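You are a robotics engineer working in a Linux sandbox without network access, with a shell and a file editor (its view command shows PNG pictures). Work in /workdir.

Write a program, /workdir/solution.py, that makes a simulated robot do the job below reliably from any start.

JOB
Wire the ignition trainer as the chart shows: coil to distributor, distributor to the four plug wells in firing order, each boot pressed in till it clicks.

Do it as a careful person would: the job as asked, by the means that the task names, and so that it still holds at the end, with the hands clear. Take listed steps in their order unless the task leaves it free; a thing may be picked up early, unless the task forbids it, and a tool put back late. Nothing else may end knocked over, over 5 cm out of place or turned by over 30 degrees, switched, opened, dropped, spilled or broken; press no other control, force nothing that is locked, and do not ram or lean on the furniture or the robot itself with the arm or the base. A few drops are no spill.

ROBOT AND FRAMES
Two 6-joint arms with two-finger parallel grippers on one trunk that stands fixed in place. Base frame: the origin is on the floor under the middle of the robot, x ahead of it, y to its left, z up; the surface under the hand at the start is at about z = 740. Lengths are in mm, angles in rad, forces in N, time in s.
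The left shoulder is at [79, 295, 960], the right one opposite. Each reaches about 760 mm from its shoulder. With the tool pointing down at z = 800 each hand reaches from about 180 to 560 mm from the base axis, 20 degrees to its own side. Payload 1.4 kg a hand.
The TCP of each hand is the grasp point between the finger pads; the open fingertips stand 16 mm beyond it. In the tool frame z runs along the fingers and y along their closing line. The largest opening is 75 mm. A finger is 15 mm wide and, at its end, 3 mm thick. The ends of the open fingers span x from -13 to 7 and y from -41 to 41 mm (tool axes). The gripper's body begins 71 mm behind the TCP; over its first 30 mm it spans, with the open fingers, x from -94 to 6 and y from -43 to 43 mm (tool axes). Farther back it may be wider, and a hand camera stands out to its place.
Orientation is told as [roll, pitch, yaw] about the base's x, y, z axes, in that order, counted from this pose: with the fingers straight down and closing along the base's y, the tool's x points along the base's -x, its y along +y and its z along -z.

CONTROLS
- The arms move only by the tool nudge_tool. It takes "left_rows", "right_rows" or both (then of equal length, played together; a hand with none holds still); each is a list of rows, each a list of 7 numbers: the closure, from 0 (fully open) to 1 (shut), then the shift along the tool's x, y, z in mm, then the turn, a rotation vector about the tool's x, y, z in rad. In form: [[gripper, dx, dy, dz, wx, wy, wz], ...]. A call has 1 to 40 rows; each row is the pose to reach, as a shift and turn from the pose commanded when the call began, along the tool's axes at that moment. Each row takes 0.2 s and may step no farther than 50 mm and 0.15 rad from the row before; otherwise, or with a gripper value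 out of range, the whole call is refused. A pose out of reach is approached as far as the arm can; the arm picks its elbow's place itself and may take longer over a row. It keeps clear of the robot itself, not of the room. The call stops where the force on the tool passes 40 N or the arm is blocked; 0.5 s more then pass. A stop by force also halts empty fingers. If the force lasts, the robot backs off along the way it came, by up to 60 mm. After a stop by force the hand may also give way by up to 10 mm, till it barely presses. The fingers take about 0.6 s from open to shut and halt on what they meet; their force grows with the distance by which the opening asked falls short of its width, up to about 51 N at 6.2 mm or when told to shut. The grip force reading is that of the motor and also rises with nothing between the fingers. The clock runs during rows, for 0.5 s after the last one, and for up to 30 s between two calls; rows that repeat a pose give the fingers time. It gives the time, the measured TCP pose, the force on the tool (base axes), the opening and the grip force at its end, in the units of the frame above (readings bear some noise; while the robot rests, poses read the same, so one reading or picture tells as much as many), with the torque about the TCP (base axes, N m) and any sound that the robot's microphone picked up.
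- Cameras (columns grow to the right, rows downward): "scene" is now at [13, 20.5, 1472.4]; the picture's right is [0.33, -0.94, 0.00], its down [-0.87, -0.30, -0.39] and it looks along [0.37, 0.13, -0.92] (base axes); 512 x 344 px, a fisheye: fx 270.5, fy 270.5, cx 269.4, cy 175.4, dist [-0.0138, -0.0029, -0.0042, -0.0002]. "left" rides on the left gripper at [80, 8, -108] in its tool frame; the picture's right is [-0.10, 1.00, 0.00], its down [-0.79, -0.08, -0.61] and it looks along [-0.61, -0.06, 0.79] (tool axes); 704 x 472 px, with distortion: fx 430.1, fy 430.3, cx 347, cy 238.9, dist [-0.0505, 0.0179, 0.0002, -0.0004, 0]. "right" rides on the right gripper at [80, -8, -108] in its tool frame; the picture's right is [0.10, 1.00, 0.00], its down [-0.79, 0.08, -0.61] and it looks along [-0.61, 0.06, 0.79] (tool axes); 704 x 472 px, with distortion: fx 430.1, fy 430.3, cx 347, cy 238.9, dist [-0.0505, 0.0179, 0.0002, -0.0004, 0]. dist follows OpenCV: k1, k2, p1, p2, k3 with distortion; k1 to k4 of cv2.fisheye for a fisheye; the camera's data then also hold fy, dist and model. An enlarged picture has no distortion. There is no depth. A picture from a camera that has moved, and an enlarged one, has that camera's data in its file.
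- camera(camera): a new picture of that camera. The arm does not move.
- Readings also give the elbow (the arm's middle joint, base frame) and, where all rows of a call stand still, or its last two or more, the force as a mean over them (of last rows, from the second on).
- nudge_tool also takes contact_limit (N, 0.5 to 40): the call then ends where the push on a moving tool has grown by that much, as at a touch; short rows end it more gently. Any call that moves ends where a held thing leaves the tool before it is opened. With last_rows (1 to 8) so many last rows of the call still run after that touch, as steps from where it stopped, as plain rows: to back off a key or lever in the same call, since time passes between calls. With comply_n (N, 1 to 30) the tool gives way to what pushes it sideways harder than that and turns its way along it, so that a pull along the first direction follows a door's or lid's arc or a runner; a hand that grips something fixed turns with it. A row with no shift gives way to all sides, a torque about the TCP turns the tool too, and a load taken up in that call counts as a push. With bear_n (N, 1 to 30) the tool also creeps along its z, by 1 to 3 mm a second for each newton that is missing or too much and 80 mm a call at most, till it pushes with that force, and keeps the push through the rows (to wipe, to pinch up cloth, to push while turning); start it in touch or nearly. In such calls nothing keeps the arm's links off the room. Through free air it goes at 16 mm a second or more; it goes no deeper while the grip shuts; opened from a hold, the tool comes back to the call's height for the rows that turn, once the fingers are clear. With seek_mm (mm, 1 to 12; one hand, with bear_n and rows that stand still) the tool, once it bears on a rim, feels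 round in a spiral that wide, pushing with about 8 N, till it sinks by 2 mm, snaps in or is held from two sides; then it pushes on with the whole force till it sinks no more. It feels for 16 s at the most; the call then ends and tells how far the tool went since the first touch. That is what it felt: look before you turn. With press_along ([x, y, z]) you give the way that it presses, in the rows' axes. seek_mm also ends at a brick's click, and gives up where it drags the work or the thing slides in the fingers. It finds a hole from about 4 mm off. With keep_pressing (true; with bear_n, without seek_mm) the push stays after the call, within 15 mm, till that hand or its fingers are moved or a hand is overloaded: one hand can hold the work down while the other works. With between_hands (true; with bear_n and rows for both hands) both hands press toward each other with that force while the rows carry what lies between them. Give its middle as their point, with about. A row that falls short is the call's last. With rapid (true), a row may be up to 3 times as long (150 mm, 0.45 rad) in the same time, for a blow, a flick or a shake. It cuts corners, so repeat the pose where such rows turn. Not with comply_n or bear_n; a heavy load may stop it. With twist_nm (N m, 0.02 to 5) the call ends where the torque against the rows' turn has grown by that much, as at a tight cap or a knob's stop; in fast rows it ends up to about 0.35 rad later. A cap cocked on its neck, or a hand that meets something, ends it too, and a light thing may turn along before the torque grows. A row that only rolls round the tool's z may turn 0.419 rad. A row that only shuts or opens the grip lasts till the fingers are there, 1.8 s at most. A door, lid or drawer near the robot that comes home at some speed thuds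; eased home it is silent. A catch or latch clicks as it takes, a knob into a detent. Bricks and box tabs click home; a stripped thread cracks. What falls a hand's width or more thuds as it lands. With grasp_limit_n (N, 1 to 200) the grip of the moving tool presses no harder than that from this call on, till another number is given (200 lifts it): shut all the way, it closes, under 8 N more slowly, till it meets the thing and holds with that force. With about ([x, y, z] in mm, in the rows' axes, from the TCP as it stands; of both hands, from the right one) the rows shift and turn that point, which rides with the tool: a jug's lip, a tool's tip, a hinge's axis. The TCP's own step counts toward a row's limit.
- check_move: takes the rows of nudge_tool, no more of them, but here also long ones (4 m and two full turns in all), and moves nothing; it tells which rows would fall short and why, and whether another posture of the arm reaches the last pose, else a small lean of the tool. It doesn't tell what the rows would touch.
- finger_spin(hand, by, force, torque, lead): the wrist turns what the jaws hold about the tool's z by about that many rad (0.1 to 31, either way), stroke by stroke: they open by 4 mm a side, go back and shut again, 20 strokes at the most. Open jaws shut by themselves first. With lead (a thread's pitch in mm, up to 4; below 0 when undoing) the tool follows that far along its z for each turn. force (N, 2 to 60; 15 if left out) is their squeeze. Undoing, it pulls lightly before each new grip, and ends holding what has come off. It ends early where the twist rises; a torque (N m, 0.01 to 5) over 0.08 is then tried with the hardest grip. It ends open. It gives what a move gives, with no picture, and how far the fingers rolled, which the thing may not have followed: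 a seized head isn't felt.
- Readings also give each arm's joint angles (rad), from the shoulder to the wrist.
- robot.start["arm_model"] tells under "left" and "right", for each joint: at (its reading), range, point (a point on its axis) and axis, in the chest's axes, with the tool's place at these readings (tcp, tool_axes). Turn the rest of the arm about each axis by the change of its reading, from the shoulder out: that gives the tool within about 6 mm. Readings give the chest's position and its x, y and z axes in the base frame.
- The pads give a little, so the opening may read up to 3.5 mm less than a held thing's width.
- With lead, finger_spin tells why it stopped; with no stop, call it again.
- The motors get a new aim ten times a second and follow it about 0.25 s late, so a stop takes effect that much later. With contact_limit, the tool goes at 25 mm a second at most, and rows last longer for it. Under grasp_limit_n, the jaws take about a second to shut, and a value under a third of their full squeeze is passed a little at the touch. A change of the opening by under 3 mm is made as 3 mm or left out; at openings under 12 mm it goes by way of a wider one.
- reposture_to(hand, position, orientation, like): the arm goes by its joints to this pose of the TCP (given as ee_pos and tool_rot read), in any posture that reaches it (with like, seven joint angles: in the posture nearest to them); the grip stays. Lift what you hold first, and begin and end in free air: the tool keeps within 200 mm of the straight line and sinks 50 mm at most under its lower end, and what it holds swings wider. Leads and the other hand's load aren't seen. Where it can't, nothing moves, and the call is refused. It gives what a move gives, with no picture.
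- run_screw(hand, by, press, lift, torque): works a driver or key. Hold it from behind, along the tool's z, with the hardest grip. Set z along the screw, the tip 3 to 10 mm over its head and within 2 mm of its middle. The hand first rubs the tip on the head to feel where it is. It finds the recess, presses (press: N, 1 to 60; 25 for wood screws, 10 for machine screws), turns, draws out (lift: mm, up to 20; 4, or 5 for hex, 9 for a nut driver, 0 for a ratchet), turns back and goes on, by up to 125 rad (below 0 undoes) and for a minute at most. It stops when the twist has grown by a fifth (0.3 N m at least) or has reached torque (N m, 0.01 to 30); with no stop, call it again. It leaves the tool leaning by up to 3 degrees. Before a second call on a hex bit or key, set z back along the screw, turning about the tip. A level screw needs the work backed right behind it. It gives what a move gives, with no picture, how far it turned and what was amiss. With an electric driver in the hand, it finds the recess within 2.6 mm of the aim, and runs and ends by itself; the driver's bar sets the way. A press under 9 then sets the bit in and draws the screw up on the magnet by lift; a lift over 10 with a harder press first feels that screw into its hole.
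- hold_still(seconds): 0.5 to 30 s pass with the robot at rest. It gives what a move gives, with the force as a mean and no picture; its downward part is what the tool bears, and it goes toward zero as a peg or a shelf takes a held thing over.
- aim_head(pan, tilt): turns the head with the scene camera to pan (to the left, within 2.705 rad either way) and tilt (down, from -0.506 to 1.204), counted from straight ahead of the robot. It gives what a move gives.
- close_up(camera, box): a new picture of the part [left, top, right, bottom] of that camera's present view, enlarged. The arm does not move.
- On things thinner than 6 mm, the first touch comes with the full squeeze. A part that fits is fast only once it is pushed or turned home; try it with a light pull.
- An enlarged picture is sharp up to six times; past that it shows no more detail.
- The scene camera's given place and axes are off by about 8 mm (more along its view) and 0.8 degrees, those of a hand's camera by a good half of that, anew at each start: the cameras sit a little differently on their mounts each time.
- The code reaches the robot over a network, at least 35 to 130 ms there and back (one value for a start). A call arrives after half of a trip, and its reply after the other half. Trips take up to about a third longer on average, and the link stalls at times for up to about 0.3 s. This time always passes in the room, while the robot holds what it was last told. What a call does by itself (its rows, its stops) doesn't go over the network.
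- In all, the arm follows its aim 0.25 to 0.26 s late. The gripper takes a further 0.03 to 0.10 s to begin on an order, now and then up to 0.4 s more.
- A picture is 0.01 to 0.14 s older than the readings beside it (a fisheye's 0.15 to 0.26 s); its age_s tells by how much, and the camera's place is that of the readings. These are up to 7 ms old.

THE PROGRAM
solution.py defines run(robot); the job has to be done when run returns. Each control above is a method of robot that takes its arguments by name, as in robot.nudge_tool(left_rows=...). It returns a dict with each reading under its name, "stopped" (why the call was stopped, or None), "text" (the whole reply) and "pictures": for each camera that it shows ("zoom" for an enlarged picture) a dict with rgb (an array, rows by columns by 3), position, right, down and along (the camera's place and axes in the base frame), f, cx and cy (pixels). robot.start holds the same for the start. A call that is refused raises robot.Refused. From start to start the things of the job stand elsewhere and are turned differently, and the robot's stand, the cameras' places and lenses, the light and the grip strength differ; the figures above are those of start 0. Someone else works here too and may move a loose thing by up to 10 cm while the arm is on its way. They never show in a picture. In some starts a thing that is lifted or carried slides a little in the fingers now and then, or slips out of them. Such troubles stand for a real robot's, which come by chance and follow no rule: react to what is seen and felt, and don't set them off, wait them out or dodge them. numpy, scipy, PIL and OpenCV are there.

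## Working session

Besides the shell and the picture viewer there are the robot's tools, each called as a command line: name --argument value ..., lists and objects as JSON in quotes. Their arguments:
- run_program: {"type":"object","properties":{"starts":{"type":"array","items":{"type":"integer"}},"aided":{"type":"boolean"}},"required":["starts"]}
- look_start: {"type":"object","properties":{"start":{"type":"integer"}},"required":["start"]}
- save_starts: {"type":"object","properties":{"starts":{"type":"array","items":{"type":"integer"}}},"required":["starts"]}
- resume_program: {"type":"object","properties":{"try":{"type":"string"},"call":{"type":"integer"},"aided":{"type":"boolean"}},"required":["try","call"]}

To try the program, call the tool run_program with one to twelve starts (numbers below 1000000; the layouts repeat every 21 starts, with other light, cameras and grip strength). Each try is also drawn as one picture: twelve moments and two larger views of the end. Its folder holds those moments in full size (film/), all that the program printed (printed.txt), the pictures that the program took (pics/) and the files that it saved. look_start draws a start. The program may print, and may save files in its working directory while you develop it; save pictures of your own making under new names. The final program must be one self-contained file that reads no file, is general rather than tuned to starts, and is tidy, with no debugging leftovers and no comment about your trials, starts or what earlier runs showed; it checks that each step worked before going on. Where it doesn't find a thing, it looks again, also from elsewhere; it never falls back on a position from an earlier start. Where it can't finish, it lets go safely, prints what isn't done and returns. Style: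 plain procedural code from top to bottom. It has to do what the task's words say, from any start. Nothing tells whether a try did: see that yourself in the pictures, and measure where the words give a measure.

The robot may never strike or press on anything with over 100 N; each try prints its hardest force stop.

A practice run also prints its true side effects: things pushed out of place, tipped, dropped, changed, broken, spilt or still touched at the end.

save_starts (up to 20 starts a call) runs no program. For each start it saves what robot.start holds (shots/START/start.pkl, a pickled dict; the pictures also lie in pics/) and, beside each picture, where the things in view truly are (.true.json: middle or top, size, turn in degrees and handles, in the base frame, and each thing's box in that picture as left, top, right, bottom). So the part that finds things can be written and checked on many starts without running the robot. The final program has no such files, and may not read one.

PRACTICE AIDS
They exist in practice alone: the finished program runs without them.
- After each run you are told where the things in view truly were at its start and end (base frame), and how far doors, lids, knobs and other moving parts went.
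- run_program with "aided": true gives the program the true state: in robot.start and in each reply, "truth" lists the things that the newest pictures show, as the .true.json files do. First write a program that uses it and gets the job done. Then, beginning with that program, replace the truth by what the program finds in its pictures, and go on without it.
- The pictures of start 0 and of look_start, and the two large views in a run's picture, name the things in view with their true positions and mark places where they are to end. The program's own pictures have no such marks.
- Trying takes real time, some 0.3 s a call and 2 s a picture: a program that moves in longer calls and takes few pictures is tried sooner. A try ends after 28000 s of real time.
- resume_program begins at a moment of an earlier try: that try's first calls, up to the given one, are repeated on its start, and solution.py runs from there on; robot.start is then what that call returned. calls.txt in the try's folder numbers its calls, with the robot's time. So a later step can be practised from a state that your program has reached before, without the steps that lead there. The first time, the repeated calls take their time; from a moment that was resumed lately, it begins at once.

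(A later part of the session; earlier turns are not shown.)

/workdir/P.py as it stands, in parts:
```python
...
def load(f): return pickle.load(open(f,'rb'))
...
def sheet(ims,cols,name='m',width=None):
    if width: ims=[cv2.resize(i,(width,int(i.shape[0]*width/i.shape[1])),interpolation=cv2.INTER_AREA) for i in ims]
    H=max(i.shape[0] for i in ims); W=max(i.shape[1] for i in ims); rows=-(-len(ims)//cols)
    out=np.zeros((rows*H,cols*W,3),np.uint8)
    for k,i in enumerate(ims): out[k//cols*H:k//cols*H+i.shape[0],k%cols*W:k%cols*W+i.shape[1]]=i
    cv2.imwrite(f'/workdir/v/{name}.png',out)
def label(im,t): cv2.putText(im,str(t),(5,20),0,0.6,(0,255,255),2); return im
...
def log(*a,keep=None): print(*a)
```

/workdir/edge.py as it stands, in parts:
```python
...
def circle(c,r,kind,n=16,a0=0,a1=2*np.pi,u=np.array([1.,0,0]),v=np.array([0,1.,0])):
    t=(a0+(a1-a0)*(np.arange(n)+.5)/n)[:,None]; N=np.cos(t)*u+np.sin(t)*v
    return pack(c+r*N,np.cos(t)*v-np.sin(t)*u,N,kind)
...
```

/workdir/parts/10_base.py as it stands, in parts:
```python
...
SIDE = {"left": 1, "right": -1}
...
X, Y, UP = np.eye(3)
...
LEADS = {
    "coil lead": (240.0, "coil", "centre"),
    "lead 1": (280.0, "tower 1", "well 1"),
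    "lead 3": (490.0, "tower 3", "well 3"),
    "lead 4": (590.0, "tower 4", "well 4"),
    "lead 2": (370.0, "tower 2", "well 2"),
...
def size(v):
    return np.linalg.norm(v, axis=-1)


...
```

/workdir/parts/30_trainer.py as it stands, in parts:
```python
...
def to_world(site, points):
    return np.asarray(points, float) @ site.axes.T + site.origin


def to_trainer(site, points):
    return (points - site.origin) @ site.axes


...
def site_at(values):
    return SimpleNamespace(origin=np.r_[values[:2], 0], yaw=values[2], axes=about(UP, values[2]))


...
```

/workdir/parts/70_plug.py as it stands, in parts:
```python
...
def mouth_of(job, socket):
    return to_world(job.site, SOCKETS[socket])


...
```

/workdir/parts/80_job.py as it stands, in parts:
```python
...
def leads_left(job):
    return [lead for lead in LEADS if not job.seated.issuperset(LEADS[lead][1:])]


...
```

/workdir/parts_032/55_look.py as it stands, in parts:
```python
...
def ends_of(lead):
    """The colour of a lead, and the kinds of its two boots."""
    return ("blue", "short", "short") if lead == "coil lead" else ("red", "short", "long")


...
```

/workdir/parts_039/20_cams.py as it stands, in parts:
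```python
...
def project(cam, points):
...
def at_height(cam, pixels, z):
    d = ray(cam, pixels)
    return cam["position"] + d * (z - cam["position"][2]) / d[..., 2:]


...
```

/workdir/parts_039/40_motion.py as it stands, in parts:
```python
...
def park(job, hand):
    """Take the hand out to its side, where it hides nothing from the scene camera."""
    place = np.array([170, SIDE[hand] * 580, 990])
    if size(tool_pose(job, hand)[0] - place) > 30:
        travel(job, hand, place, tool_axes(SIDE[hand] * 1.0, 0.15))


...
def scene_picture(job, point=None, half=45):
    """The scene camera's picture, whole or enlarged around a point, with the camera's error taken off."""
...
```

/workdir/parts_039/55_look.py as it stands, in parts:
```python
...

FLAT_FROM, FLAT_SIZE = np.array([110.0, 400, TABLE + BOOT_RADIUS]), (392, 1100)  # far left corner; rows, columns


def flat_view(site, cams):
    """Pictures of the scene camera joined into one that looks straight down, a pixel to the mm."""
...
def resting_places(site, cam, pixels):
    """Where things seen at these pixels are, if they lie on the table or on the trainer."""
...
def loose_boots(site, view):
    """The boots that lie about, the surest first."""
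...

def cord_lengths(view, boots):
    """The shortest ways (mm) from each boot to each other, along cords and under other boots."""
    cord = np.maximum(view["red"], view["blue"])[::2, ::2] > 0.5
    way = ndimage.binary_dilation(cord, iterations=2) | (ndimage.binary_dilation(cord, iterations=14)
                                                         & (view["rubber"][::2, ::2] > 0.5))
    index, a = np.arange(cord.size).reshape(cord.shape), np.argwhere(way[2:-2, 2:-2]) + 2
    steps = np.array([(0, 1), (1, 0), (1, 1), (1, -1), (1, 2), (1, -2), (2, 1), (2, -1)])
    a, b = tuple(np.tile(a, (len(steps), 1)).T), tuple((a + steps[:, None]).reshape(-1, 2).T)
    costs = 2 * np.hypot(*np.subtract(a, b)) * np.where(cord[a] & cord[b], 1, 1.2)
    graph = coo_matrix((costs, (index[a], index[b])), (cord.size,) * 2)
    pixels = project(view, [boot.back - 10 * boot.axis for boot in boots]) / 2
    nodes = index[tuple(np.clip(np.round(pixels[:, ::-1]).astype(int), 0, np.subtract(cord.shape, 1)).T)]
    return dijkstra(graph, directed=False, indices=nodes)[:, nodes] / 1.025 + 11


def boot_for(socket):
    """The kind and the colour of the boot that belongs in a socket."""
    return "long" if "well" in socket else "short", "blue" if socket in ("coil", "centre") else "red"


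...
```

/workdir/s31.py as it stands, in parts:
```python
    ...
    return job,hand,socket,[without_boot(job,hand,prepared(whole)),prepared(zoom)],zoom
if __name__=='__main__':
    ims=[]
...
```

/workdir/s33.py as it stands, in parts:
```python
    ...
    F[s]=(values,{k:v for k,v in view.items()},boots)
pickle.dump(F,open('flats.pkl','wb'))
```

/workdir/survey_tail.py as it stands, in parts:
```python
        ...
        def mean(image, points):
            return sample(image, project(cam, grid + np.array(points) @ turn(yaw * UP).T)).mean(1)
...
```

View /workdir/v/m.png

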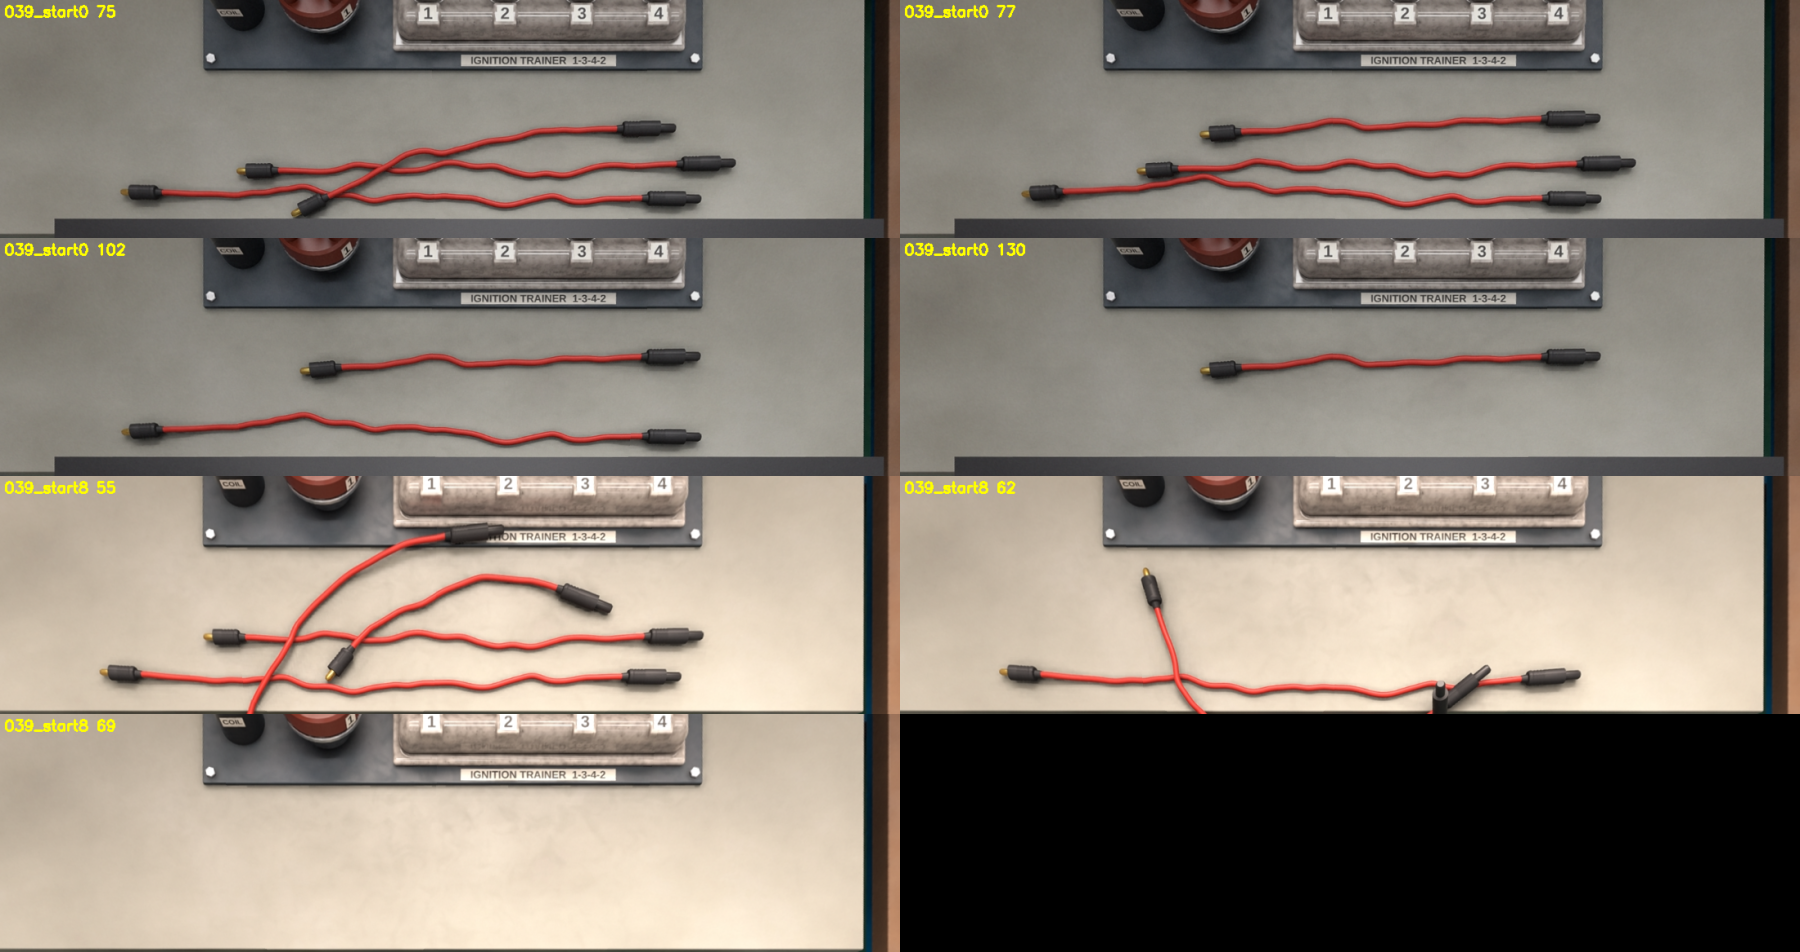

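```bash
cd /workdir
python - <<'EOF'
f='parts/55_look.py'; s=open(f).read()
old=s[s.index('def cord_lengths'):s.index('def boot_for')]
new='''def trace_cords(view, boots):
    """For each two boots of one colour, the best lit way between them along cords and under boots.

    A cord's shade tells how dark it gets at its darkest place, as it does where it passes under something."""
    from_cord = ndimage.distance_transform_edt(np.maximum(view["red"], view["blue"]) < 0.5)
    ends = project(view, [boot.back - 10 * boot.axis for boot in boots])[:, ::-1]
    ends = np.clip(np.round(ends).astype(int), 1, np.subtract(FLAT_SIZE, 2))
    way = (from_cord < 4) | (from_cord < 28) & (view["rubber"] > 0.5)
    way[tuple(ends.T)], way[[0, -1]], way[:, [0, -1]] = True, False, False
    nodes, index, cords = np.argwhere(way), np.cumsum(way).reshape(way.shape) - 1, {}
    beside = nodes + np.array([(0, 1), (1, 0), (1, 1), (1, -1)])[:, None]
    step, a = np.nonzero(way[beside[..., 0], beside[..., 1]])
    b, ends = index[tuple(beside[step, a].T)], index[tuple(ends.T)]
    for colour, weights in (("red", (1, -1, 0)), ("blue", (-1, 0, 1))):
        own, glow = [k for k, boot in enumerate(boots) if boot.colour == colour], view["smooth"][way] @ weights
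        if len(own) < 2:
            continue
        glow = glow / np.percentile(glow[view[colour][way] > 0.5], 85)
        costs = size(nodes[a] - nodes[b]) * (1 + 4 * np.clip(2 - glow[a] - glow[b], 0, 2))
        graph = coo_matrix((costs, (a, b)), (len(nodes),) * 2)
        before = dict(zip(own, dijkstra(graph, directed=False, indices=ends[own], return_predecessors=True)[1]))
        for first, second in itertools.permutations(own, 2):
            path = [ends[second]]
            while before[first][path[-1]] >= 0:
                path.append(before[first][path[-1]])
            if len(path) > 100:
                pixels = ndimage.gaussian_filter1d(nodes[path[::-1], ::-1].astype(float), 3, axis=0, mode="nearest")
                shade = glow[path[::-1]] / ndimage.maximum_filter1d(np.maximum(glow[path[::-1]], 0.1), 61)
                cords[first, second] = SimpleNamespace(pixels=pixels, length=size(np.diff(pixels, axis=0)).sum() + 14,
                                                       shade=shade[8:-8].min(), darkest=8 + shade[8:-8].argmin())
    return cords


'''
s=s.replace(old,new)
open(f,'w').write(s)
EOF
cat > s36.py <<'EOF'
from P import *
import time
F=load('flats.pkl')
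for s,(values,view,boots) in F.items():
    t=time.time(); C=trace_cords(view,boots); site=site_at(values)
    print('==',s,f'{time.time()-t:.1f}s',' '.join(f'{k}:{b.colour[0]}{b.kind[0]}{tuple(int(v) for v in to_trainer(site,b.back)[:2])}' for k,b in enumerate(boots)).replace(', ',','))
    out=[]
    for (a,b),c in C.items():
        if boots[a].kind=='short' and (boots[b].kind=='long' or (boots[a].colour=='blue' and a<b)):
            L=min([240,280,370,490,590],key=lambda L:abs(L-c.length))
            if abs(L-c.length)<30: out.append((L,f'{a}-{b} {L}{c.length-L:+.0f} s{c.shade:.2f}'))
    print('   ',' | '.join(o[1] for o in sorted(out)))
EOF
python s36.py
```

```text
== 0 0.1s 0:rl(-96,-518) 1:rl(-147,-360) 2:rl(-190,-432) 3:rs(-235,4) 4:rl(-232,-391) 5:rs(-199,67) 6:bs(-118,-86) 7:bs(-166,159) 8:rs(-106,-227) 9:rs(-225,208)
    6-7 240+4 s0.90 | 8-0 280+4 s0.93 | 3-1 370+7 s0.95 | 3-4 370+28 s0.42 | 5-2 490+9 s0.51 | 9-1 590-11 s0.72 | 9-4 590+10 s0.41
== 1 0.1s 0:rl(-113,-447) 1:rl(-187,-393) 2:rl(-160,-295) 3:bs(-106,-30) 4:rl(-246,-347) 5:rs(-126,-155) 6:bs(-112,220) 7:rs(-187,107) 8:rs(-149,85) 9:rs(-222,252)
    3-6 240+5 s0.90 | 5-0 280+5 s0.94 | 8-2 370+6 s0.96 | 7-1 490+9 s0.95 | 9-4 590+10 s0.95
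== 2 0.1s 0:rl(-79,-530) 1:rl(-150,-380) 2:rl(-173,-419) 3:rl(-194,-529) 4:bs(-107,-32) 5:bs(-140,216) 6:rs(-220,70) 7:rs(-229,-8) 8:rs(-114,-240) 9:rs(-149,76)
    4-5 240+3 s0.89 | 8-0 280+5 s0.94 | 7-1 370+7 s0.96 | 6-2 490+10 s0.50 | 9-2 490+15 s0.50 | 6-3 590+12 s0.43 | 9-3 590+26 s0.50
== 3 0.1s 0:rl(-146,-336) 1:rl(-83,-501) 2:rl(-188,-394) 3:rl(-247,-344) 4:bs(-142,147) 5:bs(-119,-103) 6:rs(-156,44) 7:rs(-102,-211) 8:rs(-183,106) 9:rs(-217,255)
    4-5 240+4 s0.91 | 7-1 280+4 s0.95 | 6-0 370+6 s0.97 | 8-2 490+9 s0.95 | 9-3 590+9 s0.95
== 4 0.1s 0:rl(-211,-316) 1:rl(-146,-450) 2:rs(-135,51) 3:rl(-179,-336) 4:rs(-156,163) 5:bs(-109,-27) 6:rl(-245,-307) 7:bs(-105,224) 8:rs(-109,-161) 9:rs(-188,287)
    5-7 240+3 s0.83 | 8-1 280+5 s0.93 | 2-0 370+2 s0.91 | 2-3 370+17 s0.91 | 4-0 490-4 s0.24 | 4-3 490+10 s0.24 | 9-6 590+10 s0.93
== 5 0.1s 0:rl(-118,-477) 1:rl(-132,-384) 2:bs(-179,167) 3:rs(-117,-5) 4:rl(-190,-418) 5:rl(-236,-339) 6:rs(-191,85) 7:rs(-102,-186) 8:rs(-193,258) 9:rs(-120,-76)
    7-0 280+6 s0.18 | 3-1 370+3 s0.90 | 3-0 490-17 s0.07 | 3-5 590-12 s-0.18 | 8-5 590+10 s0.91
== 6 0.1s 0:rl(-117,-488) 1:bs(-168,179) 2:rl(-190,-478) 3:rs(-174,9) 4:rl(-205,-415) 5:bs(-103,-63) 6:rl(-5,-320) 7:rs(-90,49) 8:rs(-123,-195) 9:rs(-233,184) 10:rl(-62,-98) 11:rl(-60,-32) 12:rl(-67,7)
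    1-5 240+4 s0.90 | 8-0 280+10 s0.89 | 8-2 280+4 s0.93 | 8-4 280+17 s0.07 | 7-6 370+25 s0.95 | 3-0 490+6 s0.65 | 3-2 490+0 s0.65 | 3-4 490+13 s0.07 | 9-4 590+9 s0.94
== 7 0.1s 0:rl(-170,-391) 1:rl(-90,-290) 2:rl(-73,-528) 3:bs(-117,-117) 4:rl(-161,-480) 5:bs(-118,134) 6:rs(-186,104) 7:rs(-220,115) 8:rs(-149,83) 9:rs(-104,-238)
    3-5 240+3 s0.91 | 9-2 280+7 s0.35 | 8-1 370+8 s0.95 | 6-0 490+7 s0.90 | 7-0 490+22 s0.33 | 6-4 590-3 s0.84 | 7-4 590+12 s0.33 | 8-2 590+29 s0.35
== 8 0.1s 0:rl(-181,-501) 1:rl(-186,-393) 2:rs(-187,107) 3:bs(-128,235) 4:rl(-241,-367) 5:rl(-77,-409) 6:rs(-151,-33) 7:bs(-108,-16) 8:rs(-232,234) 9:rs(-110,-219)
    3-7 240+4 s0.87 | 9-1 240+17 s0.06 | 9-0 280+6 s0.55 | 6-5 370+10 s0.92 | 2-1 490+10 s0.96 | 6-0 490-13 s0.55 | 2-0 590+25 s0.06 | 8-4 590+13 s0.95
== 11 0.1s 0:rl(-251,-402) 1:rl(-138,-447) 2:rl(-195,-297) 3:bs(-123,-47) 4:rl(-150,-342) 5:rs(-160,38) 6:rs(-126,-156) 7:bs(-119,203) 8:rs(-251,198) 9:rs(-173,203)
    3-7 240+4 s0.88 | 6-1 280+5 s0.80 | 5-2 370+9 s0.03 | 5-4 370+7 s0.93 | 5-1 490-1 s0.11 | 9-2 490+9 s0.94 | 8-0 590+10 s0.93
== 13 0.1s 0:rl(-137,-463) 1:rl(-165,-341) 2:rl(-197,-332) 3:rl(-214,-419) 4:bs(-85,254) 5:rs(-141,38) 6:bs(-104,3) 7:rs(-116,-172) 8:rs(-161,166) 9:rs(-244,181)
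    4-6 240+4 s0.88 | 7-0 280+5 s0.94 | 5-1 370+6 s0.95 | 8-1 490+22 s0.02 | 8-2 490+9 s0.94 | 8-3 590+6 s0.03 | 9-2 590-21 s0.02 | 9-3 590+9 s0.93
== 16 0.1s 0:rl(-238,-457) 1:rl(-192,-468) 2:rl(-127,-462) 3:rl(-142,-316) 4:rs(-199,32) 5:bs(-131,245) 6:bs(-114,-5) 7:rs(-139,65) 8:rs(-245,142) 9:rs(-116,-171)
    5-6 240+4 s0.86 | 9-2 280+5 s0.89 | 7-3 370+7 s0.95 | 4-1 490+9 s0.93 | 8-0 590+9 s0.91
== 19 0.1s 0:rl(-129,-515) 1:bs(-114,2) 2:rl(-221,-416) 3:rl(-82,-329) 4:rl(-244,-384) 5:rs(-203,78) 6:rs(-147,44) 7:bs(-64,249) 8:rs(-114,-224) 9:rs(-222,215)
    1-7 240+5 s0.88 | 8-0 280+5 s0.59 | 6-3 370+8 s0.95 | 5-2 490+8 s0.95 | 5-4 490+0 s0.01 | 6-0 590-30 s0.59 | 9-4 590+9 s0.92
```

```bash
cd /workdir && python - <<'EOF'
f='parts/55_look.py'; s=open(f).read()
old=s[s.index('def trace_cords'):]
new='''def trace_cords(view, boots, colour):
    """For each two boots, the best lit way between them along cords of this colour, and under other things.

    Its shade tells how dark it gets at its darkest place, as a cord does where something lies on it."""
    from_cord = ndimage.distance_transform_edt(np.maximum(view["red"], view["blue"]) < 0.5)
    ends = project(view, [boot.back - 10 * boot.axis for boot in boots])[:, ::-1]
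    ends = np.clip(np.round(ends).astype(int), 1, np.subtract(FLAT_SIZE, 2))
    way = (from_cord < 4) | (from_cord < 28) & (view["rubber"] > 0.5)
    way[tuple(ends.T)], way[[0, -1]], way[:, [0, -1]] = True, False, False
    nodes, index, cords = np.argwhere(way), np.cumsum(way).reshape(way.shape) - 1, {}
    beside = nodes + np.array([(0, 1), (1, 0), (1, 1), (1, -1)])[:, None]
    step, a = np.nonzero(way[beside[..., 0], beside[..., 1]])
    b, ends = index[tuple(beside[step, a].T)], index[tuple(ends.T)]
    glow = view["smooth"][way] @ ((1, -1, 0) if colour == "red" else (-1, 0, 1))
    glow /= np.percentile(np.r_[glow[view[colour][way] > 0.5], 100], 85)
    costs = size(nodes[a] - nodes[b]) * (1 + 4 * np.clip(2 - glow[a] - glow[b], 0, 2))
    graph = coo_matrix((costs, (a, b)), (len(nodes),) * 2)
    before = dijkstra(graph, directed=False, indices=ends, return_predecessors=True)[1]
    for first, second in itertools.permutations(range(len(boots)), 2):
        path = [ends[first]]
        while before[second, path[-1]] >= 0:
            path.append(before[second, path[-1]])
        if len(path) > 100:
            pixels = ndimage.gaussian_filter1d(nodes[path, ::-1].astype(float), 3, axis=0, mode="nearest")
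            shade = glow[path] / ndimage.maximum_filter1d(np.maximum(glow[path], 0.1), 61)
            cords[first, second] = SimpleNamespace(
                pixels=pixels, length=(size(np.diff(pixels, axis=0)).sum() + 14) / 1.017,
                shown=np.mean(glow[path] > 0.4), shade=shade[8:-8].min(), darkest=8 + shade[8:-8].argmin())
    return cords


def boot_for(socket):
    """The kind and the colour of the boot that belongs in a socket."""
    return "long" if "well" in socket else "short", "blue" if socket in ("coil", "centre") else "red"


def sort_out(site, view, boots, leads):
    """Give each boot its odds of belonging to each of the leads, by the lengths of the cords between.

    Tells how each lead lies: the places along it, and the place where it passes under something."""
    cords, choices = {colour: trace_cords(view, boots, colour) for colour in ("red", "blue")}, []
    for lead in leads:
        (left, colour), (right, _) = (boot_for(socket) for socket in LEADS[lead][1:])
        options = [(0.002 * boot.merit, None, a) for a, boot in enumerate(boots)
                   if boot.colour == colour and boot.kind in (left, right)]
        for (a, b), cord in cords[colour].items():
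            if (boots[a].kind, boots[b].kind) == (left, right):
                weight = boots[a].merit * boots[b].merit * cord.shown ** 6 * (1 if cord.shade > COVERED else 0.3)
                options.append((weight / (1 + ((cord.length - LEADS[lead][0]) / 6) ** 2) ** 1.5, cord, a, b))
        choices.append(sorted(options, key=lambda option: -option[0])[:8] + [(0.0005, None)])
    odds, readings = np.zeros((len(boots), len(leads))), []
    for choice in itertools.product(*choices):
        used = [k for option in choice for k in option[2:]]
        if len(set(used)) == len(used):
            readings.append((np.prod([option[0] for option in choice]), choice))
            for column, option in enumerate(choice):
                odds[list(option[2:]), column] += readings[-1][0]
    for boot, row in zip(boots, odds / sum(weight for weight, _ in readings)):
        boot.odds = dict(zip(leads, row))
    lying = {}
    for lead, (_, cord, *ends) in zip(leads, max(readings, key=lambda reading: reading[0])[1]):
        places = [np.linspace(boots[k].back, boots[k].tip, 6) for k in ends]
        places += [resting_places(site, view, cord.pixels[::10])] if cord else []
        covered = cord and cord.shade <= COVERED
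        if places:
            lying[lead] = SimpleNamespace(places=np.vstack(places), under=at_height(
                view, cord.pixels[cord.darkest], FLAT_FROM[2]) if covered else None)
    return lying


def survey(job):
    """A flat view of the table with the hands out of the way, and the loose boots in it."""
    for hand in SIDE:
        park(job, hand)
    scene_picture(job)
    view = flat_view(job.site, [scene_picture(job, to_world(job.site, (-130, y, 745)), 62)
                                for y in (230, -10, -250, -500)])
    seated = project(view, [mouth_of(job, socket) + up * UP for socket in job.seated for up in (10, 30, 50)] or [-UP])
    boots = [boot for boot in loose_boots(job.site, view)
             if boot.merit > 0.3 and size(seated - project(view, boot.back)).min() > 22]
    job.lying = sort_out(job.site, view, boots, leads_left(job)) if boots else {}
    log("survey", [f"{b.kind[0]}{b.merit:.1f}:{max(b.odds,key=b.odds.get)[-1]}{max(b.odds.values()):.1f}" for b in boots], [lead for lead, way in job.lying.items() if way.under is not None], keep=view)
    return view, boots
'''
s=s.replace(old,new).replace('''  # far left corner; rows, columns
''','''  # far left corner; rows, columns
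COVERED = 0.73  # the share of its light that a cord keeps at most where something lies on it
''')
open(f,'w').write(s)
EOF
cat > s36.py <<'EOF'
from P import *
import time,sys
COL={'coil lead':(255,255,0),'lead 1':(0,255,0),'lead 2':(0,255,255),'lead 3':(255,0,255),'lead 4':(255,255,255)}
def show(view,boots,lying,t):
    im=view['rgb'][...,::-1].copy()
    for lead,w in lying.items():
        for p in project(view,w.places): cv2.circle(im,tuple(int(round(v)) for v in p),2,COL[lead],-1)
        if w.under is not None: cv2.circle(im,tuple(int(round(v)) for v in project(view,w.under)),12,COL[lead],2)
    for b in boots:
        l=max(b.odds,key=b.odds.get); cv2.putText(im,f'{b.odds[l]:.1f}',tuple(int(v) for v in project(view,b.tip)+(-10,-10)),0,0.5,COL[l],2)
    return label(im[80:,50:1070].copy(),t)
if __name__=='__main__':
    F=load('flats.pkl'); ims=[]
    for s in map(int,sys.argv[1:]):
        values,view,boots=F[s]; site=site_at(values); t=time.time()
        lying=sort_out(site,view,boots,list(LEADS)); ims.append(show(view,boots,lying,f'{s} {time.time()-t:.1f}s'))
    sheet(ims,2,width=900)
EOF
python s36.py 0 2 4 5 6 7 8 19
```

```text
(no output)
```

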